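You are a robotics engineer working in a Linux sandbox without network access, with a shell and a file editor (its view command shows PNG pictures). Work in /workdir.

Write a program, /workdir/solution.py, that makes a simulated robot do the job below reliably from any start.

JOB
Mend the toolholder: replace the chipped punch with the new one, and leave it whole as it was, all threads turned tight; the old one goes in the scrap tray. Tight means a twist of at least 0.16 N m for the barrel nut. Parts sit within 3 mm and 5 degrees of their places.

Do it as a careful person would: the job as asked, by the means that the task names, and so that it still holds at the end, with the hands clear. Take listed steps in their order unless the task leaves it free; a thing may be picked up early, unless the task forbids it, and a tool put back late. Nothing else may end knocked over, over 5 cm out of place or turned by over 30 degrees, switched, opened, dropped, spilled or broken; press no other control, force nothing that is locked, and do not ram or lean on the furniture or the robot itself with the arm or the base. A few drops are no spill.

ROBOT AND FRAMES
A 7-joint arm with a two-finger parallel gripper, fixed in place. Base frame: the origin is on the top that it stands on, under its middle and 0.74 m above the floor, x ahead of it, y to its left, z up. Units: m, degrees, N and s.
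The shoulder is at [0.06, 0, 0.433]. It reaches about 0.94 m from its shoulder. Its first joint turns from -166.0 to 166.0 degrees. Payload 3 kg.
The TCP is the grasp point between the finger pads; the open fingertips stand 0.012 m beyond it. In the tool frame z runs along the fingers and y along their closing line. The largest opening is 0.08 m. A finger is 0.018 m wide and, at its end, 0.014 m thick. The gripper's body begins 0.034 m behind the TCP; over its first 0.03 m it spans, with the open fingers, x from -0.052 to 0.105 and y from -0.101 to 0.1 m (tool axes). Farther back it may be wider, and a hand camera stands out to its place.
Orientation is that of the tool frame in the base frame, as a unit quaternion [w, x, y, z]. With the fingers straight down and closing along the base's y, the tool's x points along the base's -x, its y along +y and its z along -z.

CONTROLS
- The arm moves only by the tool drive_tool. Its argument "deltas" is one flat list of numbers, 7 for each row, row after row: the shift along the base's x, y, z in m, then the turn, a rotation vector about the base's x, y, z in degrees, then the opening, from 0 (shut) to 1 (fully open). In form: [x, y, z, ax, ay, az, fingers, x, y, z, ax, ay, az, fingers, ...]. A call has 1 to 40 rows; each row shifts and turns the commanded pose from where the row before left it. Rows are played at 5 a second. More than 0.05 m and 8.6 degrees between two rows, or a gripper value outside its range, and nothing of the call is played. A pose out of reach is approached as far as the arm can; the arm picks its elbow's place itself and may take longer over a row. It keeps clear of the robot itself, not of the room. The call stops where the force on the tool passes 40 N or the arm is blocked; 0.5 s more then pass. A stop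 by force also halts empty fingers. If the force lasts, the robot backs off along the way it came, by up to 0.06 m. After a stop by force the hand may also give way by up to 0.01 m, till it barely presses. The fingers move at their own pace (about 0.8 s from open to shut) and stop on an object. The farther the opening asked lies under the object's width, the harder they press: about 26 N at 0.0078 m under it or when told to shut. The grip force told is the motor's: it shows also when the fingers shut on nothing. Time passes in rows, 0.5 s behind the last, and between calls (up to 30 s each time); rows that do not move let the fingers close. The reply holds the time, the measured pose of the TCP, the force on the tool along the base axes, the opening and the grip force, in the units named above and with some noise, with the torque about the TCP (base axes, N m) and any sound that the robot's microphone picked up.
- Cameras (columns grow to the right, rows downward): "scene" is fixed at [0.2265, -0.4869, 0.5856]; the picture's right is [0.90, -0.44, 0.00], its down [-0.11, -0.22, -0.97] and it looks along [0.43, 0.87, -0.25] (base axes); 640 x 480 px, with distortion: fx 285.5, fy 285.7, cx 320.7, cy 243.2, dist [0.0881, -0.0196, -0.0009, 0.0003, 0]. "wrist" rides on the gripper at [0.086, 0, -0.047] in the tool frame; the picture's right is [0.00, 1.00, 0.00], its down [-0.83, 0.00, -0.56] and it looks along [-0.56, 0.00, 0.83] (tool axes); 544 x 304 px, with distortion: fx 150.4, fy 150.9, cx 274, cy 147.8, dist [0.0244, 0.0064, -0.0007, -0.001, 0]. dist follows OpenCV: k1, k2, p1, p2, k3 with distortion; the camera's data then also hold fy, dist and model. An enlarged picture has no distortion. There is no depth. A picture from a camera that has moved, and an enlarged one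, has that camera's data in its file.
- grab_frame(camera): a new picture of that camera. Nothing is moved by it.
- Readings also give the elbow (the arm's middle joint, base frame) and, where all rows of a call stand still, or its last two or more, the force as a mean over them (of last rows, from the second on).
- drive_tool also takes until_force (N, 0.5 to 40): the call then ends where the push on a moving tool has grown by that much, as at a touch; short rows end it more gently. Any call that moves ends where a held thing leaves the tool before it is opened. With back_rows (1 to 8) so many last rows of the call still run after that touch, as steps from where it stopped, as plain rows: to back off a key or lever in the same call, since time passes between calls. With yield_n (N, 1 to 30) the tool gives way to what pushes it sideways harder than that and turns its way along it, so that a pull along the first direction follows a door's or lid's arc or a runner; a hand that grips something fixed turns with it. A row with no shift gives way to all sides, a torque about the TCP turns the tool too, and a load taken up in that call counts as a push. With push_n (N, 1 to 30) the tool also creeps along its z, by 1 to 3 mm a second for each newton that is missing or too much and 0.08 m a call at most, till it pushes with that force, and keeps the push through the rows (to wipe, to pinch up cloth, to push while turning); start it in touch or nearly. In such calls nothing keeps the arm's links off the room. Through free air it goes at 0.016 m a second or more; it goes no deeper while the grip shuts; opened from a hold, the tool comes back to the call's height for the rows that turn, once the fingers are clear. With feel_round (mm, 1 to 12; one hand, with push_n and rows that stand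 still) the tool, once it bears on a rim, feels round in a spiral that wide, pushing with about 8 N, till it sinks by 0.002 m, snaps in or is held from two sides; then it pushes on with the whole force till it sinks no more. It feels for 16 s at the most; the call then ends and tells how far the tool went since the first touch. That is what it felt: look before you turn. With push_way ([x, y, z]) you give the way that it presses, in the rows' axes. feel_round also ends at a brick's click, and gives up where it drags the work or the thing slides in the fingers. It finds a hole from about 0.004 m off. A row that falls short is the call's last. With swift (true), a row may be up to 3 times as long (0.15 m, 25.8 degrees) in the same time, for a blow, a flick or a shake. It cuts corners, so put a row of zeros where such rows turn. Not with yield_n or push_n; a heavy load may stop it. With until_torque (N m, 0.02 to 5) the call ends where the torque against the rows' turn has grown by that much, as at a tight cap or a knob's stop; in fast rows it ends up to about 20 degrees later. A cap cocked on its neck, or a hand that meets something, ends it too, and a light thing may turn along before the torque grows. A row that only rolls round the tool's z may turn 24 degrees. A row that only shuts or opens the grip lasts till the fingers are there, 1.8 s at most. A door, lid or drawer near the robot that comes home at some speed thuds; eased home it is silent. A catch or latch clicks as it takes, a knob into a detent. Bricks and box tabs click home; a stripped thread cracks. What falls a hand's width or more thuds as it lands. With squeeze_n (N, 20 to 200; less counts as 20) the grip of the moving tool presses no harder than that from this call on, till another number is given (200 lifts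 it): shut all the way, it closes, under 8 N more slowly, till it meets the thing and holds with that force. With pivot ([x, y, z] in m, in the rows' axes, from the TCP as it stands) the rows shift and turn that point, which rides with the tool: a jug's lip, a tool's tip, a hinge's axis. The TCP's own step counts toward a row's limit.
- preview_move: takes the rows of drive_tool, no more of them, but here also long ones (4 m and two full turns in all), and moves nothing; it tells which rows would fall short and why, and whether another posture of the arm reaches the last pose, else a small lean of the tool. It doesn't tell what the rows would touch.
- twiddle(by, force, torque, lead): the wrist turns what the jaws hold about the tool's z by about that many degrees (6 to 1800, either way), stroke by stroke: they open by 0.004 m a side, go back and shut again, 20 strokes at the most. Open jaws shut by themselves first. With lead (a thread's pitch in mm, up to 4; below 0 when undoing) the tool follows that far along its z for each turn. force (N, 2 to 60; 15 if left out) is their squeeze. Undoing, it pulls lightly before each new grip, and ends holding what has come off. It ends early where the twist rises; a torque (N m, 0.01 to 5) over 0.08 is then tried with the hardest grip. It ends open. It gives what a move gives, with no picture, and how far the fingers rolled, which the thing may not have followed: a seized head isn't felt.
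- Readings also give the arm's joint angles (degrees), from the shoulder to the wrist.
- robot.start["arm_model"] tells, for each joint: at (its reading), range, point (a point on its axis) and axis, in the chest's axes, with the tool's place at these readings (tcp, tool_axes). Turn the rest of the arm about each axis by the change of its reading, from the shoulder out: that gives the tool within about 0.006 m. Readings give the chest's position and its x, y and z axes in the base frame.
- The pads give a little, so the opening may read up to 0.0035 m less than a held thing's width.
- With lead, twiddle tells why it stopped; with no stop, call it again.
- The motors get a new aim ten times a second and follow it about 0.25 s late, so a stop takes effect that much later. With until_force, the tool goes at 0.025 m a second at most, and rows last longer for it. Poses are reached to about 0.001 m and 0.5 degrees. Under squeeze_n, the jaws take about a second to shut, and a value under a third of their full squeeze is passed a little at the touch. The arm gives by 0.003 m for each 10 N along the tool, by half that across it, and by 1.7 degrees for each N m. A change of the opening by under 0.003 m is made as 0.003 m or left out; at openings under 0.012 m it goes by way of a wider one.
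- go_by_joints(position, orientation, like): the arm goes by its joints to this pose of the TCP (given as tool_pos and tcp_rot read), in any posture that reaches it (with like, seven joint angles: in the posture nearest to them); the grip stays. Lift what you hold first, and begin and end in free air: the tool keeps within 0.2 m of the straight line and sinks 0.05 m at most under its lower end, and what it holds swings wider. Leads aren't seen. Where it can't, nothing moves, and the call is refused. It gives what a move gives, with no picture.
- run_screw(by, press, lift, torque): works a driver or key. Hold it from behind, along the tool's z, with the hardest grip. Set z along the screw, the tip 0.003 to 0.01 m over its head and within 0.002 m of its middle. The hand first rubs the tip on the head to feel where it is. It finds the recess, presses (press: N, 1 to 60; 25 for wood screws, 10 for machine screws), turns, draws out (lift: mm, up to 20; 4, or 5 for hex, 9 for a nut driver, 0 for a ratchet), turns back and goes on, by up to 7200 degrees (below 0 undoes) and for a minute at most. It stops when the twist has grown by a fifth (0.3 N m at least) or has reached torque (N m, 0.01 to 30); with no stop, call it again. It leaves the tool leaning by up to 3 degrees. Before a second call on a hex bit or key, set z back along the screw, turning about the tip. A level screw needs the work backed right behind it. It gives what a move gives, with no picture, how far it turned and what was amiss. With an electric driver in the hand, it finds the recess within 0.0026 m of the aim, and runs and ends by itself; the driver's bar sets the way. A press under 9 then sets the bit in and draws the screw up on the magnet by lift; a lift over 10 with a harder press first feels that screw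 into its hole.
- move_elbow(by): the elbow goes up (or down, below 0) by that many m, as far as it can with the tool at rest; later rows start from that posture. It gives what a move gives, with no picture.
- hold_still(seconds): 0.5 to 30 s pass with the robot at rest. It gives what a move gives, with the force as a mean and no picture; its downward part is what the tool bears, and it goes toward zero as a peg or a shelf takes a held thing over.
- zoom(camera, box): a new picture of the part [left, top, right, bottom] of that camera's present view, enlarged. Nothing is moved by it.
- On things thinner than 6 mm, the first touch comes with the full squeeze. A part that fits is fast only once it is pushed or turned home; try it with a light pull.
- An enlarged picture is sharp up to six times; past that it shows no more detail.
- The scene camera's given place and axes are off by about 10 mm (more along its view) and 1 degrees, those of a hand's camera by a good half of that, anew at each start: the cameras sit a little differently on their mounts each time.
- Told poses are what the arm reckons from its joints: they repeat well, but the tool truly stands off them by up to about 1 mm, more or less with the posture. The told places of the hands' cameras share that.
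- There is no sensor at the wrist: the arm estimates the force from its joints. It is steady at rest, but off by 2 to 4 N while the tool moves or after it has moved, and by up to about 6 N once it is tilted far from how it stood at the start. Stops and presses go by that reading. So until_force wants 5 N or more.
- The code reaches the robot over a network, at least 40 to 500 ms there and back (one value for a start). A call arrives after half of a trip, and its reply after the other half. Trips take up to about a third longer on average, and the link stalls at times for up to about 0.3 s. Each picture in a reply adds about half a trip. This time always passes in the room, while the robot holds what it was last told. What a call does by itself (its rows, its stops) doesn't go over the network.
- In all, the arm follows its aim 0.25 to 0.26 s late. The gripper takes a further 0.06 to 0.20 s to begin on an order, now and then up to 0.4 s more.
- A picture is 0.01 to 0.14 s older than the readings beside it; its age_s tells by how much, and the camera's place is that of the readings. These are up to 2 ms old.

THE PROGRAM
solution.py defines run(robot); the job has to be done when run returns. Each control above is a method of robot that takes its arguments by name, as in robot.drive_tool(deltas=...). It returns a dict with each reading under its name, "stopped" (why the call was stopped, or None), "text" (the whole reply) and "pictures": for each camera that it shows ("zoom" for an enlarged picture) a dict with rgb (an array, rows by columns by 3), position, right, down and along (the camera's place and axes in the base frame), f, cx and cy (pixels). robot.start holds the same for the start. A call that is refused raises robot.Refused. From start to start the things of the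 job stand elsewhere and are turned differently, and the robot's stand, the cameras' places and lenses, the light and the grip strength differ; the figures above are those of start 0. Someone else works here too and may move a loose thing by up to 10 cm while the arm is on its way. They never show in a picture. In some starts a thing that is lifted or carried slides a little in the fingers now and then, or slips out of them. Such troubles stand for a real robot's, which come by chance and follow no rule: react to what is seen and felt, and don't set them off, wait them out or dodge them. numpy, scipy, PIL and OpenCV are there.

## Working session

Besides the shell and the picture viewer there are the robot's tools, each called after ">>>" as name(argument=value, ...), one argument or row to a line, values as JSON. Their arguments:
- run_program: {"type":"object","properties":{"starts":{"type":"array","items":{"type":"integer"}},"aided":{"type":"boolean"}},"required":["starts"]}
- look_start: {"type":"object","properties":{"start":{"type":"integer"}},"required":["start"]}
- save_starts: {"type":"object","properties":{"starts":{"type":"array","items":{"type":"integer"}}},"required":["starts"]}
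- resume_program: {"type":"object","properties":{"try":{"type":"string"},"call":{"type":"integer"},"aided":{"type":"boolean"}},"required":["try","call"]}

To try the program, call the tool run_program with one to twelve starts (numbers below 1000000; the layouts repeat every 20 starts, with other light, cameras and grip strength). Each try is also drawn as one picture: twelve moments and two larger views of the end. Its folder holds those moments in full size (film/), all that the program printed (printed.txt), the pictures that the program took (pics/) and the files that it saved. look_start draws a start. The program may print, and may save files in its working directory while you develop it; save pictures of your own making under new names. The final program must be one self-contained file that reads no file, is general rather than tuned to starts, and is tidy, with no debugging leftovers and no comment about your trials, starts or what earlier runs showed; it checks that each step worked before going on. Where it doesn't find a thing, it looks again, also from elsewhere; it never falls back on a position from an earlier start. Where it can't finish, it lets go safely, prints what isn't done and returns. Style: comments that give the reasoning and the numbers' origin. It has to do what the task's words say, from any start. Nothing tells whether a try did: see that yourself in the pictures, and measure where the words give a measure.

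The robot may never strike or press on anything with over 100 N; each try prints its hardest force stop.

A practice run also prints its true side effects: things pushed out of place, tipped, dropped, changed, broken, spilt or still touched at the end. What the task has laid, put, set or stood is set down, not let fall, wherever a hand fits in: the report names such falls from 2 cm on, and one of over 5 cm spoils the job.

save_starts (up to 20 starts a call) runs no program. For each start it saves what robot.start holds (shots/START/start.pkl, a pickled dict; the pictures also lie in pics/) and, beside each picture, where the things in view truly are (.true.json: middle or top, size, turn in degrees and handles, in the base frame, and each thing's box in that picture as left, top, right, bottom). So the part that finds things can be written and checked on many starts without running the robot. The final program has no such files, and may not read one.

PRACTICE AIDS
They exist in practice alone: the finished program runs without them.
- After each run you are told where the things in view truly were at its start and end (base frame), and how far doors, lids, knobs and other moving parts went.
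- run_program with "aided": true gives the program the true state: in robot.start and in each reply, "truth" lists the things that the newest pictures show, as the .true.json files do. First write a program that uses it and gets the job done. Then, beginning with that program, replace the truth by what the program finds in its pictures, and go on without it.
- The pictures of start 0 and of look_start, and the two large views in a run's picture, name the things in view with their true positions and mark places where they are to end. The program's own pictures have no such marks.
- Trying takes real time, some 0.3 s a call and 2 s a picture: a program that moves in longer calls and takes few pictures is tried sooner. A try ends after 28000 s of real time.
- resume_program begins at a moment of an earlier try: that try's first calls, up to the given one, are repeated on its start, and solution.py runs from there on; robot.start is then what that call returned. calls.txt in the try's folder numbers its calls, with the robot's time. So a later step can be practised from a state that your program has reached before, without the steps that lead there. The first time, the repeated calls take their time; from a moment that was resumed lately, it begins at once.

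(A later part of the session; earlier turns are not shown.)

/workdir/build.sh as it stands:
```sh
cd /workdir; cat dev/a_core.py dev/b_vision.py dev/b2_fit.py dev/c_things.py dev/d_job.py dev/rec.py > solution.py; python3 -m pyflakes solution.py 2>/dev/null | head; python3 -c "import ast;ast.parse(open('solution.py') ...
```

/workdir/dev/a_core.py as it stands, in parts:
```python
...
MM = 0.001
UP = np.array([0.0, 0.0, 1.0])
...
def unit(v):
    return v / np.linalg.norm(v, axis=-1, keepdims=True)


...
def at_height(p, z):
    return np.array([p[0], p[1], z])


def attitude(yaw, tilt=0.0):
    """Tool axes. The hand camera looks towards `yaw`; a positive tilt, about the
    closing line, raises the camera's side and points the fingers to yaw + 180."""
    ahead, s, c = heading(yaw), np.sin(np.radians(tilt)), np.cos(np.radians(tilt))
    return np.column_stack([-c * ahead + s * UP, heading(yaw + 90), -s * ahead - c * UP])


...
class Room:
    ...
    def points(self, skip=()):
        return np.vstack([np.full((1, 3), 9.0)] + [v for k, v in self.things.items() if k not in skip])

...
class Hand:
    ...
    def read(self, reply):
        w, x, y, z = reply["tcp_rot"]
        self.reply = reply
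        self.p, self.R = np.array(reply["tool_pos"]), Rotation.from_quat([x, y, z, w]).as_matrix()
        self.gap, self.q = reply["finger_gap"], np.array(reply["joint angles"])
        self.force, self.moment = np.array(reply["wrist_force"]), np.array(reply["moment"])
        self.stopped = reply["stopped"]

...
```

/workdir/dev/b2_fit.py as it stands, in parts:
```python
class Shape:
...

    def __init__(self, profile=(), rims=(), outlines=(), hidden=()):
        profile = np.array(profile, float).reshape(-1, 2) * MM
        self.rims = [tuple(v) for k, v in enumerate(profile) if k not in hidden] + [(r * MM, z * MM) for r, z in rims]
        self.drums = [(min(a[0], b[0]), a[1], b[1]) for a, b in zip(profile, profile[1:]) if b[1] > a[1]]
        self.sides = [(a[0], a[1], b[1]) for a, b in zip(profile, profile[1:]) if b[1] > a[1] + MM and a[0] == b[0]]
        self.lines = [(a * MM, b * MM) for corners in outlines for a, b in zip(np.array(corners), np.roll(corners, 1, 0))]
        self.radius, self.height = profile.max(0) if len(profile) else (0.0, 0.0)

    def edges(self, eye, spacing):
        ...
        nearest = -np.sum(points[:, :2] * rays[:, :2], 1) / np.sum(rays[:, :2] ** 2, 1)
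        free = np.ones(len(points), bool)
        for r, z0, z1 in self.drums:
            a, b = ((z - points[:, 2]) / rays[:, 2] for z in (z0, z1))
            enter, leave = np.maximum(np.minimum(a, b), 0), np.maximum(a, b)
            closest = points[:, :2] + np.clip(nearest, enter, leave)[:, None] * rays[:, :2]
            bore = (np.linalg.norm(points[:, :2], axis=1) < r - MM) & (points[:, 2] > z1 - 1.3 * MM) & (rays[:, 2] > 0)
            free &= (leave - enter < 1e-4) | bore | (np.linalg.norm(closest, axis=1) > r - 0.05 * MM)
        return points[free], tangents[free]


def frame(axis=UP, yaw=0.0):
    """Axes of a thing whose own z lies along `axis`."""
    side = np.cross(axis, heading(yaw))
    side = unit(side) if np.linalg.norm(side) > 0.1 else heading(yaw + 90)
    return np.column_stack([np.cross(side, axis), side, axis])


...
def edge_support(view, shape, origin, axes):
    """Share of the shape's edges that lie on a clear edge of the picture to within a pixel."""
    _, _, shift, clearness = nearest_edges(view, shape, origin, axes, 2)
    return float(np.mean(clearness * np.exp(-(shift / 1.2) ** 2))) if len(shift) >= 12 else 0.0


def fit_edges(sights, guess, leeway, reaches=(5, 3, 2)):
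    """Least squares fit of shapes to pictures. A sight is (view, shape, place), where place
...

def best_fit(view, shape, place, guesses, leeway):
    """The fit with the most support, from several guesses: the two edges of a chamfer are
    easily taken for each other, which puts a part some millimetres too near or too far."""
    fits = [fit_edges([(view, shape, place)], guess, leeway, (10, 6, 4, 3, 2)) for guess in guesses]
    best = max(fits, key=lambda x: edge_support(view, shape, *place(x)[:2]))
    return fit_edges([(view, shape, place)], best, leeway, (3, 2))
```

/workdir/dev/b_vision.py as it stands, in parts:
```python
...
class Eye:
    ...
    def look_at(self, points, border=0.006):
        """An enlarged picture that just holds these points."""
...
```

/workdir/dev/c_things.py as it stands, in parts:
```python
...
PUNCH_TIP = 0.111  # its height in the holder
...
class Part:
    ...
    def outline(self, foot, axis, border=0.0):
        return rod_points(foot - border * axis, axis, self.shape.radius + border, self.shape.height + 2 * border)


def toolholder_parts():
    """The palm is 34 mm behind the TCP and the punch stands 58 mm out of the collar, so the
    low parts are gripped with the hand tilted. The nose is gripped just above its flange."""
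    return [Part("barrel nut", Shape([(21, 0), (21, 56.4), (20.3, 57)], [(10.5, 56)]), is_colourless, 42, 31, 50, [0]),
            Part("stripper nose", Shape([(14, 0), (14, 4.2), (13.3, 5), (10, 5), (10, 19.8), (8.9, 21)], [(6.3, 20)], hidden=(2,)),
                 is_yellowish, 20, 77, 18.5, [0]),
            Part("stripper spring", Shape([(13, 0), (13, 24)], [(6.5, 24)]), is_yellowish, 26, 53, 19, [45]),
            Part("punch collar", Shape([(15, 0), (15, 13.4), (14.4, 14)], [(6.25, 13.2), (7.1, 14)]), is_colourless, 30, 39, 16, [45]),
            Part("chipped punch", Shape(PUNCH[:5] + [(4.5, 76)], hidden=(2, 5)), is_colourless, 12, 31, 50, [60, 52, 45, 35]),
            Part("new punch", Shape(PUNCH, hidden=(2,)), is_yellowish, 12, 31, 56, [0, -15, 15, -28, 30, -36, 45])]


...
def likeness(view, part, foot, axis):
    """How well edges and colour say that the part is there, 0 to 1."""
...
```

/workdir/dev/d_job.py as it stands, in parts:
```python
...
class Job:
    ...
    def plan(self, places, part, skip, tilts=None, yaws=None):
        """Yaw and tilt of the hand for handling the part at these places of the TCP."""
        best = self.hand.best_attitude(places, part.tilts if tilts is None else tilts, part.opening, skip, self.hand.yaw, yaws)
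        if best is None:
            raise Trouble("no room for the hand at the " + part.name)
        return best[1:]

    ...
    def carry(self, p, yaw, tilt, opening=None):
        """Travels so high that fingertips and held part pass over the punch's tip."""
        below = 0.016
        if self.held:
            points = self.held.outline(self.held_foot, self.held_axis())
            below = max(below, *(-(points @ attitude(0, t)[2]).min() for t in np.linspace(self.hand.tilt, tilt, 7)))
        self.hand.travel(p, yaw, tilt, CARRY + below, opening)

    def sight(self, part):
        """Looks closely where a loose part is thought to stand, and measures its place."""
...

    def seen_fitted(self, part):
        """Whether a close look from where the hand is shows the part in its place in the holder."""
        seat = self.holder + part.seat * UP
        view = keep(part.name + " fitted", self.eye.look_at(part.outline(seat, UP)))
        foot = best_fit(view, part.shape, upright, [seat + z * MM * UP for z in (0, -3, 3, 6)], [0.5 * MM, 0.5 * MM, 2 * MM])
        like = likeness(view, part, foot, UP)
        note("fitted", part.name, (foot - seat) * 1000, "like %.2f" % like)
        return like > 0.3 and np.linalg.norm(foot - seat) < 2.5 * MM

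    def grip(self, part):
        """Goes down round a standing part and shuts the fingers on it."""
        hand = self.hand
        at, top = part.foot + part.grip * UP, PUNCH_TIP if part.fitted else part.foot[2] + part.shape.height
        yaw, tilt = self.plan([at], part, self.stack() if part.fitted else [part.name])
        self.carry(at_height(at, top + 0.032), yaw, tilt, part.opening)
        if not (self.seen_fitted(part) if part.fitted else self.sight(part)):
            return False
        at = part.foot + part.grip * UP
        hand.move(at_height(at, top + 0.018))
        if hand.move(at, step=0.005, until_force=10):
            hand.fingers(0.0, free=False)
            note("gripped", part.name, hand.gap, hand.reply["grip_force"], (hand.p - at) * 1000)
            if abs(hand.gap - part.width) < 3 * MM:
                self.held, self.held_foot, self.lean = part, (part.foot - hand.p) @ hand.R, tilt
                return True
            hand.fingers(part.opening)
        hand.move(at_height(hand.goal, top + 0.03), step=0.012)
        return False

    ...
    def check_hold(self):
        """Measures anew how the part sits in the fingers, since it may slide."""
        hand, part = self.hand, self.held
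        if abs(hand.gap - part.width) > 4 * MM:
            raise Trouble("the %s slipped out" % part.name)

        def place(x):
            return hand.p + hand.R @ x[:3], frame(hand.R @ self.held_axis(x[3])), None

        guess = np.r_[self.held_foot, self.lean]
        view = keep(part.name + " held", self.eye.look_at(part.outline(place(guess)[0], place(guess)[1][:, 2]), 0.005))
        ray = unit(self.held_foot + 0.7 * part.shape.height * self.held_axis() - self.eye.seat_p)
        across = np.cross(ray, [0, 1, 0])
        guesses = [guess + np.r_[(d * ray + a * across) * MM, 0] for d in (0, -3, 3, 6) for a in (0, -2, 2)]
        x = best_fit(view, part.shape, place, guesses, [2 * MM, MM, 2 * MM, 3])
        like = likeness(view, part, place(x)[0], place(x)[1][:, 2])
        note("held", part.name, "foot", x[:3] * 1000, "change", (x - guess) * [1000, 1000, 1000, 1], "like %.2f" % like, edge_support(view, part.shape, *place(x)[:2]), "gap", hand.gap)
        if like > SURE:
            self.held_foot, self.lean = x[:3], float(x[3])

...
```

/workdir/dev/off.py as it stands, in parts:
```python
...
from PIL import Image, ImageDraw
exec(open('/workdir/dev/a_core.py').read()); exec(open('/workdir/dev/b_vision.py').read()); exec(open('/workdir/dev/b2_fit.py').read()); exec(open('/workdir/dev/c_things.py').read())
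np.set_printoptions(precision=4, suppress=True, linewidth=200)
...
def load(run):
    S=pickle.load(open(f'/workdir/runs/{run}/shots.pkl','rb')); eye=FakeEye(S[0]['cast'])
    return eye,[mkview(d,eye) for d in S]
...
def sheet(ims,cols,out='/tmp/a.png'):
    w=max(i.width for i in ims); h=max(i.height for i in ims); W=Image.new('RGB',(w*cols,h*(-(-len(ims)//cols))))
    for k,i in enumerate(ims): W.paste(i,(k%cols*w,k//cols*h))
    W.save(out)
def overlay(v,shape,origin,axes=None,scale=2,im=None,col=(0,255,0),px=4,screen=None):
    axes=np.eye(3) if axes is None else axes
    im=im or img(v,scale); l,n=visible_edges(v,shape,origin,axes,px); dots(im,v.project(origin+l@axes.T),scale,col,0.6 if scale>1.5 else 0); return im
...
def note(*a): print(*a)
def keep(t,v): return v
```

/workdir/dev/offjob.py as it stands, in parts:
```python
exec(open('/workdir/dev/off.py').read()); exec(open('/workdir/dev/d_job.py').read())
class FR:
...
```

View /tmp/a.png

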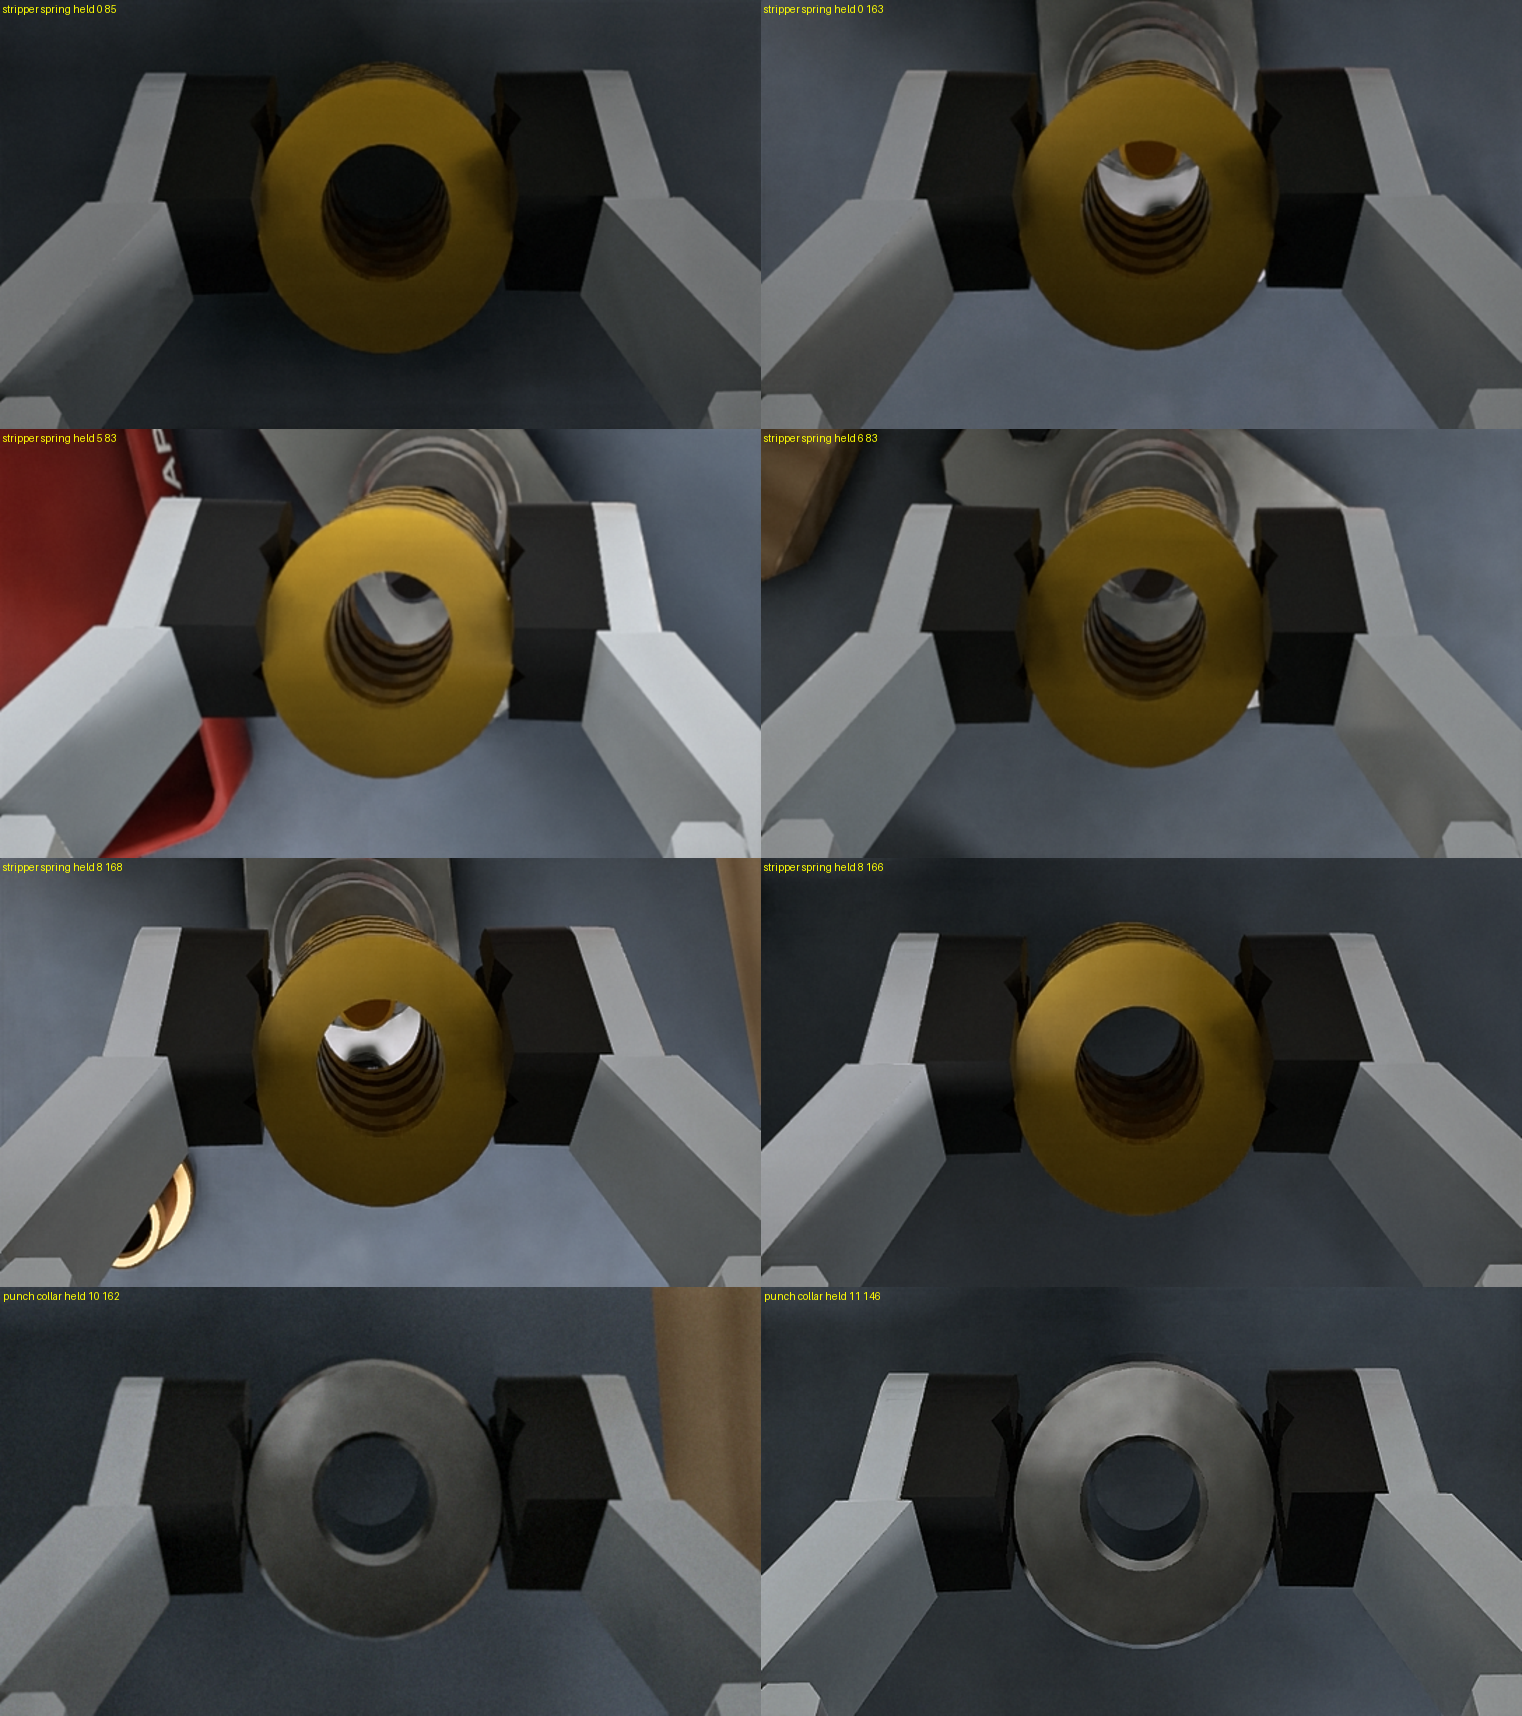

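```bash
cd /workdir
python3 - <<'E'
def sub(f,a,b,c=1):
    s=open(f).read(); assert s.count(a)>=1,(f,a); open(f,'w').write(s.replace(a,b) if c==0 else s.replace(a,b,c))
sub('dev/b2_fit.py','outlines=(), hidden=()):','outlines=(), hidden=(), bore=0.0):')
sub('dev/b2_fit.py','''        self.drums =''','''        self.bore = bore * MM
        self.rims += [(self.bore, 0.0)] * (bore > 0)
        self.drums =''')
sub('dev/b2_fit.py','''        return points[free], tangents[free]''','''        if self.bore:
            at_top = points[:, :2] + ((self.height - points[:, 2]) / rays[:, 2])[:, None] * rays[:, :2]
            free |= np.maximum(np.linalg.norm(points[:, :2], axis=1), np.linalg.norm(at_top, axis=1)) < self.bore + 0.05 * MM
        return points[free], tangents[free]''')
sub('dev/c_things.py','[(6.5, 24)])','[(6.5, 24)], bore=6.5)')
sub('dev/c_things.py','[(6.25, 13.2), (7.1, 14)])','[(6.25, 13.2), (7.1, 14)], bore=6.25)')
E
cat > /tmp/t6.py <<'E'
exec(open('/workdir/dev/off.py').read())
P=toolholder_parts(); ims=[]
for s in range(12):
    eye,V=load(f'019_start{s}'); out=[]
    st=pickle.load(open(f'/workdir/shots/{s}/start.pkl','rb')); eye.doubt=.002
    for v in V:
        if v.tag.endswith('held') and v.tag.split()[1] in sys.argv[1:]:
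            eye.mount=v.saved_mount
            part=[p for p in P if v.tag.startswith(p.name)][0]; t=v.truth[part.name]
            if t['tilt']>0: continue
            g=np.r_[(np.array(t['centre'])-(part.shape.height/2)*UP-v.tool_p)@v.tool_R,np.degrees(np.arctan2(v.tool_R[2,0],-v.tool_R[2,2]))]
            def place(x): return v.tool_p+v.tool_R@x[:3], frame(v.tool_R@attitude(0,x[3])[2]), None
            ray=unit(g[:3]+0.7*part.shape.height*attitude(0,g[3])[2]-eye.seat_p)
            x0=best_fit(v,part.shape,place,[g+np.r_[d*MM*ray,0] for d in(-1.5,0,1.5)],[MM,MM,MM,.2])
            top=x0[:3]+part.shape.height*attitude(0,x0[3])[2]; sc=[]
            for dl in (-9,-6,-4,-2,0,2,4,6,9):
                x=fit_edges([(v,part.shape,place)],np.r_[top-part.shape.height*attitude(0,g[3]+dl)[2],g[3]+dl],[MM,MM,MM,.1],(3,2))
                sc.append(edge_support(v,part.shape,*place(x)[:2]))
            print(s,part.name[-6:],((x0-g)*1000)[:3].round(1),(np.array(sc)*100).round().astype(int),np.argmax(sc)-4)
            if s in(0,8) : ims.append(overlay(v,part.shape,*place(x0)[:2],scale=1.5))
sheet(ims[:4],2)
E
python3 /tmp/t6.py spring collar
```

```text
0 spring [ 0.6 -0.3  0.3] [35 36 49 50 64 60 63 53 48] 0
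0 collar [-0.5  0.1  0.1] [34 44 47 56 65 61 55 51 47] 0
0 collar [-0.6 -0.   0.6] [40 50 53 64 74 66 56 49 47] 0
0 collar [-0.3  0.5 -0. ] [34 47 49 57 66 64 57 49 44] 0
0 collar [-0.3  0.2  1. ] [39 51 54 62 68 68 62 55 48] 1
0 spring [-0.3  0.8  0.4] [32 37 37 43 58 63 64 61 48] 2
0 spring [-0.3 -0.4 -0.1] [40 38 38 44 58 59 58 58 50] 1
1 spring [0.2 0.1 0.3] [33 39 41 43 55 44 49 46 31] 0
1 collar [ 0.5 -0.4  1.6] [28 39 45 49 62 52 46 48 38] 0
1 collar [ 0.3 -0.5  0.4] [29 45 48 51 65 52 46 46 40] 0
1 collar [ 0.1 -0.8  0.7] [29 45 49 52 59 57 49 45 42] 0
1 collar [0.4 0.4 0.8] [31 45 51 50 57 49 46 43 39] 0
1 spring [ 0.2 -0.6  0.1] [32 34 42 48 65 54 53 50 50] 0
1 spring [ 0.8 -1.1 -0. ] [32 34 42 48 58 54 57 48 46] 0
2 spring [-0.2  0.6 -0.1] [30 41 51 52 64 57 60 57 47] 0
2 spring [ 0.3  0.3 -0.4] [34 36 45 50 67 58 53 56 39] 0
2 collar [0.4 0.1 0.3] [31 44 52 56 66 53 49 49 45] 0
2 collar [ 0.2 -0.2  0.1] [32 49 56 63 75 60 51 52 49] 0
2 collar [-0.2 -0.8  0.2] [32 47 54 61 71 65 55 52 53] 0
2 spring [-0.4 -0.9 -0.1] [34 40 39 48 66 63 59 53 42] 0
3 spring [-0.1  0.3 -0. ] [37 40 43 45 65 51 60 60 46] 0
3 spring [-0.2  0.7 -1. ] [37 40 44 48 67 50 56 49 46] 0
3 collar [ 0.  -0.3 -0.2] [33 44 49 59 67 61 61 48 45] 0
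3 collar [ 0.5 -0.7 -0.6] [35 49 53 61 68 59 60 51 48] 0
3 collar [-0.4 -1.6  0.2] [33 45 50 59 70 68 62 50 47] 0
3 collar [-0.4 -0.8 -0.6] [38 51 52 61 72 67 63 53 50] 0
3 spring [-1.   0.5 -1.2] [37 40 42 45 66 51 61 54 44] 0
4 spring [ 0.3  0.1 -0.6] [36 38 50 55 70 61 54 50 50] 0
4 spring [ 0.1  0.2 -0.4] [37 39 46 47 64 57 53 49 39] 0
5 spring [ 0.4 -0.1 -0. ] [33 38 36 46 59 57 61 55 45] 2
5 collar [ 0.5 -0.3  0.4] [32 45 50 59 64 60 56 48 42] 0
5 collar [-0.1  0.3  0.1] [37 47 53 58 70 61 57 53 49] 0
5 collar [-0.7 -0.2  0.4] [29 42 47 50 59 53 53 53 47] 0
5 collar [-0.1  0.4  0.3] [36 49 53 57 70 62 62 57 46] 0
6 spring [-1.1 -0.5  0.1] [37 37 38 42 59 51 58 64 51] 3
7 spring [-0.   1.   0.4] [40 40 45 51 61 55 57 54 41] 0
7 spring [0.6 0.  0.2] [37 39 51 59 69 68 64 61 50] 0
7 collar [-1.1  1.   0.5] [33 50 53 56 67 60 57 49 46] 0
7 collar [-0.9 -0.3 -0.3] [36 53 56 60 73 59 54 54 48] 0
7 collar [-1.3 -0.7  0.1] [34 50 54 60 68 65 62 56 50] 0
7 collar [-0.5 -0.9  0.2] [37 53 55 59 68 58 58 55 44] 0
7 spring [-0.4 -0.2 -0. ] [33 39 53 59 70 68 60 64 51] 0
7 spring [-0.6  0.3 -0.1] [33 44 56 59 68 60 57 59 49] 0
8 spring [ 1.2  0.8 -0.1] [40 38 42 46 61 60 67 55 49] 2
8 collar [-0.5  0.4 -0.6] [34 47 53 63 70 65 62 52 47] 0
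8 collar [-0.3 -0.4  0. ] [34 47 53 63 76 62 61 52 48] 0
8 collar [-0.2 -0.4 -0.5] [31 45 50 58 70 65 64 52 47] 0
8 collar [-0.9 -0.5 -0.8] [36 48 51 61 72 65 58 50 47] 0
8 spring [0.6 0.6 0.6] [30 35 37 44 63 60 62 61 49] 0
8 spring [0.2 1.  0.4] [36 36 40 43 67 61 67 68 49] 3
9 spring [-0.2  0.9  0.4] [34 41 49 54 65 55 55 49 48] 0
9 spring [-0.7  0.1 -0.4] [38 37 51 57 77 59 57 50 46] 0
9 collar [-1.4  0.3 -0.6] [25 39 48 52 57 53 46 41 39] 0
9 collar [-0.2  0.9  0.3] [29 45 53 56 68 56 49 47 45] 0
9 collar [-0.2  1.3 -0.6] [26 43 52 53 62 59 51 48 47] 0
9 collar [-0.4  1.1  0.9] [31 42 50 52 64 52 45 44 43] 0
10 spring [-1.2 -0.1  0.3] [38 37 43 46 58 55 57 51 45] 0
10 spring [-0.1  0.3 -0.2] [36 45 57 57 72 62 60 62 53] 0
10 collar [-0.7 -0.6  0.7] [35 46 50 59 67 56 56 47 45] 0
10 collar [-0.1  0.1  0.3] [37 49 54 62 72 62 60 49 48] 0
10 collar [-0.6 -0.4 -0.2] [35 47 50 58 64 65 64 51 47] 1
10 spring [ 0.2 -0.3 -0.1] [34 42 50 53 71 58 57 59 49] 0
10 spring [ 0.2 -0.6  0.1] [33 42 49 50 70 57 57 58 48] 0
11 spring [ 0.4 -0.5 -0.4] [38 45 51 50 72 60 61 49 48] 0
11 spring [ 0.1 -0.9  0.4] [31 35 40 43 63 59 59 64 47] 3
11 collar [-0.8 -0.3  0.5] [37 49 53 61 72 64 64 52 49] 0
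11 collar [ 0.1 -0.5  0.3] [37 52 55 65 73 71 69 55 52] 0
```

```bash
cd /workdir && python3 - <<'E'
def sub(f,a,b,c=1):
    s=open(f).read(); assert s.count(a)>=1,(f,a); open(f,'w').write(s.replace(a,b) if c==0 else s.replace(a,b,c))
s=open('dev/b2_fit.py').read(); i=s.index('def best_fit(')
open('dev/b2_fit.py','w').write(s[:i]+'''def best_fit(view, shape, place, guesses, leeway, expected=None):
    """The fit with the most support, from several guesses: neighbouring edges are easily taken
    for each other. A fit loses up to 0.1 of its support by being far from what is expected."""
    def worth(x):
        off = 0.0 if expected is None else np.linalg.norm((x - expected) / leeway)
        return edge_support(view, shape, *place(x)[:2]) - 0.1 * min(off / 3, 1) ** 2

    return max((fit_edges([(view, shape, place)], guess, leeway, (8, 5, 3, 2)) for guess in guesses), key=worth)
''')
sub('dev/d_job.py','''        guesses = [guess + np.r_[(d * ray + a * across) * MM, 0] for d in (0, -3, 3, 6) for a in (0, -2, 2)]
        x = best_fit(view, part.shape, place, guesses, [2 * MM, MM, 2 * MM, 3])
''','''        guesses = [guess + np.r_[(d * ray + a * across) * MM, 0] for d in (0, -2, 2, 5, 8) for a in (0, -1.5, 1.5, -3, 3)]
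        x = best_fit(view, part.shape, place, guesses, [MM, MM, MM, 0.5], guess)
''')
s=open('dev/d_job.py').read(); i=s.index('    def seen_fitted('); j=s.index('    def grip(')
s=s[:i]+'''    def seen_fitted(self, part):
        """Whether a close look from the side shows the part in its place in the holder."""
        hand, seat = self.hand, self.holder + part.seat * UP
        p = at_height(seat, PUNCH_TIP + 0.025)
        self.carry(p, *self.plan([p], part, [], [0]))
        view = keep(part.name + " fitted", self.eye.look_at(part.outline(seat, UP)))
        foot = best_fit(view, part.shape, upright, [seat + z * MM * UP for z in (0, -2, 2, 4, 6)], [MM / 2, MM / 2, MM], seat)
        like = likeness(view, part, foot, UP)
        note("fitted", part.name, (foot - seat) * 1000, "like %.2f" % like)
        return like > 0.3 and np.linalg.norm(foot - seat) < 2.5 * MM

'''+s[j:]
s=s.replace('''        if not (self.seen_fitted(part) if part.fitted else self.sight(part)):
''','''        if not part.fitted and not self.sight(part):
''')
open('dev/d_job.py','w').write(s)
E
sh build.sh
```

```text
(no output)
```

>>> run_program(
  starts=[12,13,14,15,16,17,18,19,24,26,28,29],
  aided=true,
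)

```text
start 12: the program ran to its end; ended at 425 s after 245 calls; force stops 0; side effects: none; picture: runs/020_start12/film.png
truly, at the start (base frame, m): new punch middle [0.398, 0.629, 0.05], turned 68.0 degrees; stripper nose middle [0.219, 0.552, 0.088], turned 45.0 degrees; barrel nut middle [0.219, 0.552, 0.06], turned 45.0 degrees; chipped punch middle [0.219, 0.552, 0.071], turned 45.0 degrees; unit scrap top [0.136, 0.602, 0.004], turned -123.0 degrees; scrap tray middle [0.136, 0.602, 0.014], turned -123.0 degrees
truly, at the end (base frame, m): new punch middle [0.219, 0.552, 0.071], turned 68.0 degrees; stripper nose middle [0.219, 0.551, 0.087], turned 45.0 degrees; barrel nut middle [0.219, 0.552, 0.06], turned 176.0 degrees; chipped punch middle [0.141, 0.605, 0.011], turned 125.0 degrees; unit scrap top [0.136, 0.602, 0.004], turned -123.0 degrees; scrap tray middle [0.136, 0.602, 0.014], turned -123.0 degrees; leaflet middle [0.053, 0.775, 0.133], turned 45.0 degrees; punch block middle [0.407, 0.651, 0.011], turned 68.0 degrees
Done; nut tightened with 0.24 N m.

start 13: the program ran to its end; ended at 441 s after 245 calls; force stops 0; side effects: none; picture: runs/020_start13/film.png
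truly, at the start (base frame, m): new punch middle [0.456, 0.725, 0.05], turned 58.0 degrees; barrel nut middle [0.254, 0.587, 0.06], turned 45.0 degrees; unit scrap top [0.381, 0.56, 0.004], turned 98.0 degrees
truly, at the end (base frame, m): new punch middle [0.255, 0.587, 0.071], turned 59.0 degrees; stripper nose middle [0.255, 0.587, 0.088], turned -5.0 degrees; barrel nut middle [0.254, 0.587, 0.06], turned -172.0 degrees; chipped punch middle [0.382, 0.555, 0.011], turned -170.0 degrees; unit scrap top [0.381, 0.56, 0.004], turned 98.0 degrees; scrap tray middle [0.381, 0.56, 0.014], turned 98.0 degrees; leaflet middle [0.106, 0.845, 0.133], turned 48.0 degrees; punch block middle [0.469, 0.745, 0.011], turned 58.0 degrees
Done; nut tightened with 0.47 N m.

start 14: the program crashed; ended at 302 s after 170 calls; force stops 0; side effects: none; picture: runs/020_start14/film.png
truly, at the start (base frame, m): new punch middle [0.23, 0.665, 0.05], turned 64.0 degrees; stripper nose middle [0.219, 0.552, 0.088], turned 45.0 degrees; barrel nut middle [0.219, 0.552, 0.06], turned 45.0 degrees; chipped punch middle [0.219, 0.552, 0.071], turned 45.0 degrees; unit scrap top [0.417, 0.685, 0.004], turned 41.0 degrees; punch plate middle [-0.127, 0.255, 0.011], turned 45.0 degrees; leaflet middle [-0.021, 0.682, 0.133], turned 45.0 degrees; screw shank middle [-0.226, 0.29, 0.024], turned 45.0 degrees; guide bush middle [-0.067, 0.194, 0.012], turned 45.0 degrees
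truly, at the end (base frame, m): new punch middle [0.219, 0.552, 0.071], turned 64.0 degrees; punch collar middle [0.219, 0.552, 0.046], turned 166.0 degrees; stripper spring middle [0.219, 0.551, 0.065], turned 55.0 degrees; stripper nose middle [0.07, 0.511, 0.011], turned 35.0 degrees; barrel nut middle [-0.01, 0.501, 0.029], turned 166.0 degrees; chipped punch middle [0.424, 0.688, 0.011], turned 120.0 degrees; unit scrap top [0.417, 0.685, 0.004], turned 41.0 degrees; leaflet middle [-0.021, 0.682, 0.133], turned 45.0 degrees; punch block middle [0.24, 0.687, 0.011], turned 64.0 degrees; guide bush middle [-0.067, 0.194, 0.012], turned 45.0 degrees; punch plate middle [-0.127, 0.255, 0.011], turned 45.0 degrees; scrap tray middle [0.417, 0.685, 0.014], turned 41.0 degrees; guide bush middle [-0.113, 0.148, 0.012], turned 45.0 degrees; screw shank middle [-0.226, 0.29, 0.024], turned 45.0 degrees
Traceback (most recent call last):
  File "solution.py", line 1289, in run
    try: _run(robot)
         ~~~~^^^^^^^
  File "solution.py", line 1250, in run
    job.mend()
    ~~~~~~~~^^
  File "solution.py", line 1235, in mend
    self.fit(part)
    ~~~~~~~~^^^^^^
  File "solution.py", line 1113, in fit
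    self.fetch(part)
    ~~~~~~~~~~^^^^^^
  File "solution.py", line 1050, in fetch
    if self.grip(part):
       ~~~~~~~~~^^^^^^
  File "solution.py", line 1007, in grip
    hand.move(at_height(at, top + 0.018))
    ~~~~~~~~~^^^^^^^^^^^^^^^^^^^^^^^^^^^^
  File "solution.py", line 222, in move
    return self.play(self.leg(self.pose(), end, step, opening), **options)
           ~~~~~~~~~^^^^^^^^^^^^^^^^^^^^^^^^^^^^^^^^^^^^^^^^^^^^^^^^^^^^^^
  File "solution.py", line 196, in play
    self.read(self.robot.drive_tool(deltas=[float(v) for v in rows], **options))
              ~~~~~~~~~~~~~~~~~~~~~^^^^^^^^^^^^^^^^^^^^^^^^^^^^^^^^^^^^^^^^^^^^
  File "solution.py", line 1274, in g
    STATE['n']+=1; r=f(**k); s.upd(r); return r
                     ~^^^^^
Refused: row 1 steps farther than a row can; nothing moved

start 15: the program ran to its end; ended at 281 s after 143 calls; force stops 0; side effects: none; picture: runs/020_start15/film.png
truly, at the start (base frame, m): new punch middle [0.272, 0.758, 0.05], turned 39.0 degrees; stripper nose middle [0.184, 0.587, 0.088], turned 45.0 degrees; barrel nut middle [0.184, 0.587, 0.06], turned 45.0 degrees; chipped punch middle [0.184, 0.587, 0.071], turned 45.0 degrees; unit scrap top [0.367, 0.661, 0.004], turned -113.0 degrees; scrap tray middle [0.367, 0.661, 0.014], turned -113.0 degrees; punch block middle [0.29, 0.773, 0.011], turned 39.0 degrees; leaflet middle [0.007, 0.745, 0.133], turned 55.0 degrees
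truly, at the end (base frame, m): new punch middle [0.184, 0.587, 0.071], turned 39.0 degrees; punch collar middle [0.203, 0.513, 0.007], turned 48.0 degrees; stripper spring middle [0.123, 0.527, 0.012], turned 155.0 degrees; stripper nose middle [0.104, 0.616, 0.011], turned -45.0 degrees; barrel nut middle [0.085, 0.387, 0.029], turned -136.0 degrees; chipped punch middle [0.371, 0.663, 0.011], turned 130.0 degrees; unit scrap top [0.367, 0.661, 0.004], turned -113.0 degrees; scrap tray middle [0.367, 0.661, 0.014], turned -113.0 degrees; punch block middle [0.29, 0.773, 0.011], turned 39.0 degrees; leaflet middle [0.007, 0.745, 0.133], turned 55.0 degrees; punch plate middle [-0.163, 0.29, 0.011], turned 45.0 degrees
Not done: the arm was stopped on its way (stopped in row 5: the held thing left the tool; the commanded pose is now the measured one)

start 16: the program ran to its end; ended at 339 s after 174 calls; force stops 0; side effects: none; picture: runs/020_start16/film.png
truly, at the start (base frame, m): new punch middle [0.196, 0.73, 0.05], turned 38.0 degrees; stripper nose middle [0.184, 0.587, 0.088], turned 45.0 degrees; barrel nut middle [0.184, 0.587, 0.06], turned 45.0 degrees; chipped punch middle [0.184, 0.587, 0.071], turned 45.0 degrees; unit scrap top [0.385, 0.651, 0.004], turned 78.0 degrees; leaflet middle [-0.043, 0.727, 0.133], turned 43.0 degrees; punch plate middle [-0.163, 0.29, 0.011], turned 45.0 degrees; guide bush middle [-0.103, 0.23, 0.012], turned 45.0 degrees; guide bush middle [-0.149, 0.184, 0.012], turned 45.0 degrees
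truly, at the end (base frame, m): punch collar middle [0.184, 0.587, 0.046], turned 65.0 degrees; stripper spring middle [0.183, 0.587, 0.065], turned 106.0 degrees; stripper nose middle [0.065, 0.585, 0.011], turned -15.0 degrees; barrel nut middle [0.085, 0.387, 0.029], turned -136.0 degrees; chipped punch middle [0.39, 0.654, 0.011], turned 169.0 degrees; unit scrap top [0.385, 0.651, 0.004], turned 78.0 degrees; leaflet middle [-0.043, 0.727, 0.133], turned 43.0 degrees; punch block middle [0.215, 0.744, 0.011], turned 38.0 degrees; scrap tray middle [0.385, 0.651, 0.014], turned 78.0 degrees; screw shank middle [-0.262, 0.325, 0.024], turned 45.0 degrees
Not done: the stripper nose slipped out

start 17: the program ran to its end; ended at 563 s after 312 calls; force stops 0; side effects: none; picture: runs/020_start17/film.png
truly, at the start (base frame, m): new punch middle [0.319, 0.792, 0.05], turned 62.0 degrees; barrel nut middle [0.219, 0.622, 0.06], turned 45.0 degrees; unit scrap top [0.384, 0.632, 0.004], turned 14.0 degrees; scrap tray middle [0.384, 0.632, 0.014], turned 14.0 degrees
truly, at the end (base frame, m): new punch middle [0.219, 0.622, 0.071], turned 63.0 degrees; stripper nose middle [0.22, 0.622, 0.087], turned 25.0 degrees; barrel nut middle [0.219, 0.622, 0.06], turned 155.0 degrees; chipped punch middle [0.372, 0.638, 0.011], turned -98.0 degrees; unit scrap top [0.384, 0.632, 0.004], turned 14.0 degrees; leaflet middle [0.038, 0.79, 0.133], turned 53.0 degrees; scrap tray middle [0.384, 0.632, 0.014], turned 14.0 degrees; punch block middle [0.33, 0.813, 0.011], turned 62.0 degrees
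Done; nut tightened with 0.22 N m.

start 18: the program ran to its end; ended at 525 s after 274 calls; force stops 0; side effects: none; picture: runs/020_start18/film.png
truly, at the start (base frame, m): new punch middle [0.276, 0.752, 0.05], turned 61.0 degrees; stripper nose middle [0.184, 0.587, 0.088], turned 45.0 degrees; barrel nut middle [0.184, 0.587, 0.06], turned 45.0 degrees; chipped punch middle [0.184, 0.587, 0.071], turned 45.0 degrees; unit scrap top [0.276, 0.565, 0.004], turned 43.0 degrees; scrap tray middle [0.276, 0.565, 0.014], turned 43.0 degrees; leaflet middle [-0.051, 0.728, 0.133], turned 43.0 degrees
truly, at the end (base frame, m): new punch middle [0.184, 0.587, 0.071], turned 61.0 degrees; stripper nose middle [0.184, 0.587, 0.087], turned -55.0 degrees; barrel nut middle [0.184, 0.587, 0.06], turned -138.0 degrees; chipped punch middle [0.267, 0.566, 0.011], turned -52.0 degrees; unit scrap top [0.276, 0.565, 0.004], turned 43.0 degrees; scrap tray middle [0.276, 0.565, 0.014], turned 43.0 degrees; leaflet middle [-0.051, 0.728, 0.133], turned 43.0 degrees; punch block middle [0.288, 0.773, 0.011], turned 61.0 degrees
Done; nut tightened with 0.26 N m.

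start 19: the program ran to its end; ended at 327 s after 149 calls; force stops 0; side effects: none; picture: runs/020_start19/film.png
truly, at the start (base frame, m): new punch middle [0.285, 0.754, 0.05], turned 41.0 degrees; stripper nose middle [0.184, 0.587, 0.088], turned 45.0 degrees; barrel nut middle [0.184, 0.587, 0.06], turned 45.0 degrees; chipped punch middle [0.184, 0.587, 0.071], turned 45.0 degrees; unit scrap top [0.342, 0.614, 0.004], turned 57.0 degrees; scrap tray middle [0.342, 0.614, 0.014], turned 57.0 degrees
truly, at the end (base frame, m): new punch middle [0.183, 0.587, 0.071], turned 41.0 degrees; punch collar middle [0.183, 0.587, 0.046], turned 25.0 degrees; stripper spring middle [0.185, 0.487, 0.012], turned -85.0 degrees; stripper nose middle [0.105, 0.616, 0.011], turned -45.0 degrees; barrel nut middle [-0.025, 0.507, 0.029], turned -137.0 degrees; chipped punch middle [0.341, 0.61, 0.011], turned 154.0 degrees; unit scrap top [0.342, 0.614, 0.004], turned 57.0 degrees; scrap tray middle [0.342, 0.614, 0.014], turned 57.0 degrees; leaflet middle [0.098, 0.81, 0.133], turned 37.0 degrees; punch block middle [0.303, 0.769, 0.011], turned 41.0 degrees
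Not done: no free way for the hand

start 24: the program ran to its end; ended at 472 s after 265 calls; force stops 1, the hardest at 40 N; side effects: none; picture: runs/020_start24/film.png
truly, at the start (base frame, m): new punch middle [0.332, 0.66, 0.05], turned 18.0 degrees; barrel nut middle [0.184, 0.516, 0.06], turned 45.0 degrees; unit scrap top [0.323, 0.46, 0.004], turned -99.0 degrees; scrap tray middle [0.323, 0.46, 0.014], turned -99.0 degrees
truly, at the end (base frame, m): new punch middle [0.184, 0.516, 0.071], turned 19.0 degrees; stripper nose middle [0.184, 0.516, 0.087], turned 5.0 degrees; barrel nut middle [0.184, 0.516, 0.06], turned 175.0 degrees; chipped punch middle [0.328, 0.451, 0.011], turned 174.0 degrees; unit scrap top [0.323, 0.46, 0.004], turned -99.0 degrees; scrap tray middle [0.323, 0.46, 0.014], turned -99.0 degrees; leaflet middle [0.063, 0.755, 0.133], turned 51.0 degrees; punch block middle [0.355, 0.667, 0.011], turned 18.0 degrees
Done; nut tightened with 0.49 N m.

start 26: the program ran to its end; ended at 261 s after 153 calls; force stops 0; side effects: none; picture: runs/020_start26/film.png
truly, at the start (base frame, m): new punch middle [0.327, 0.659, 0.05], turned 58.0 degrees; stripper nose middle [0.29, 0.552, 0.088], turned 45.0 degrees; barrel nut middle [0.29, 0.552, 0.06], turned 45.0 degrees; chipped punch middle [0.29, 0.552, 0.071], turned 45.0 degrees; unit scrap top [0.451, 0.483, 0.004], turned 44.0 degrees; scrap tray middle [0.451, 0.483, 0.014], turned 44.0 degrees; guide bush middle [0.003, 0.194, 0.012], turned 45.0 degrees
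truly, at the end (base frame, m): new punch middle [0.29, 0.552, 0.071], turned 59.0 degrees; punch collar middle [0.291, 0.552, 0.046], turned 44.0 degrees; stripper spring middle [0.18, 0.542, 0.012], turned 105.0 degrees; stripper nose middle [0.22, 0.38, 0.011], turned 45.0 degrees; barrel nut middle [0.181, 0.611, 0.029], turned 145.0 degrees; chipped punch middle [0.449, 0.483, 0.011], turned 117.0 degrees; punch block middle [0.34, 0.679, 0.011], turned 58.0 degrees; scrap tray middle [0.451, 0.483, 0.014], turned 44.0 degrees; leaflet middle [0.213, 0.819, 0.133], turned 42.0 degrees
Not done: no free way for the hand

start 28: the program ran to its end; ended at 124 s after 66 calls; force stops 0; side effects: none; picture: runs/020_start28/film.png
truly, at the start (base frame, m): new punch middle [0.316, 0.786, 0.05], turned 44.0 degrees; stripper nose middle [0.219, 0.622, 0.088], turned 45.0 degrees; barrel nut middle [0.219, 0.622, 0.06], turned 45.0 degrees; chipped punch middle [0.219, 0.622, 0.071], turned 45.0 degrees; unit scrap top [0.396, 0.704, 0.004], turned 41.0 degrees; punch plate middle [-0.127, 0.325, 0.011], turned 45.0 degrees; guide bush middle [-0.067, 0.265, 0.012], turned 45.0 degrees; guide bush middle [-0.113, 0.219, 0.012], turned 45.0 degrees; leaflet middle [0.096, 0.839, 0.133], turned 58.0 degrees
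truly, at the end (base frame, m): new punch middle [0.316, 0.786, 0.05], turned 44.0 degrees; punch collar middle [0.219, 0.622, 0.046], turned 45.0 degrees; stripper spring middle [0.219, 0.622, 0.065], turned 45.0 degrees; stripper nose middle [0.219, 0.622, 0.088], turned 44.0 degrees; barrel nut middle [0.02, 0.533, 0.029], turned -124.0 degrees; chipped punch middle [0.219, 0.622, 0.071], turned 45.0 degrees; unit scrap top [0.396, 0.704, 0.004], turned 41.0 degrees; scrap tray middle [0.396, 0.704, 0.014], turned 41.0 degrees; leaflet middle [0.096, 0.839, 0.133], turned 58.0 degrees; punch block middle [0.334, 0.803, 0.011], turned 44.0 degrees
Not done: the stripper nose slipped out

start 29: the program ran to its end; ended at 292 s after 158 calls; force stops 0; side effects: none; picture: runs/020_start29/film.png
truly, at the start (base frame, m): new punch middle [0.305, 0.7, 0.05], turned 40.0 degrees; stripper nose middle [0.219, 0.622, 0.088], turned 45.0 degrees; barrel nut middle [0.219, 0.622, 0.06], turned 45.0 degrees; chipped punch middle [0.219, 0.622, 0.071], turned 45.0 degrees; unit scrap top [0.195, 0.794, 0.004], turned -135.0 degrees
truly, at the end (base frame, m): new punch middle [0.219, 0.622, 0.071], turned 40.0 degrees; punch collar middle [0.22, 0.622, 0.046], turned -104.0 degrees; stripper spring middle [0.221, 0.524, 0.012], turned -145.0 degrees; stripper nose middle [0.111, 0.622, 0.011], turned 35.0 degrees; barrel nut middle [0.029, 0.672, 0.029], turned 176.0 degrees; chipped punch middle [0.202, 0.796, 0.011], turned 155.0 degrees; unit scrap top [0.195, 0.794, 0.004], turned -135.0 degrees; punch block middle [0.323, 0.716, 0.011], turned 40.0 degrees; scrap tray middle [0.195, 0.794, 0.014], turned -135.0 degrees; leaflet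 middle [0.012, 0.855, 0.133], turned 45.0 degrees; guide bush middle [-0.067, 0.265, 0.012], turned 45.0 degrees; punch plate middle [-0.127, 0.325, 0.011], turned 45.0 degrees
Not done: the stripper spring slipped out
```

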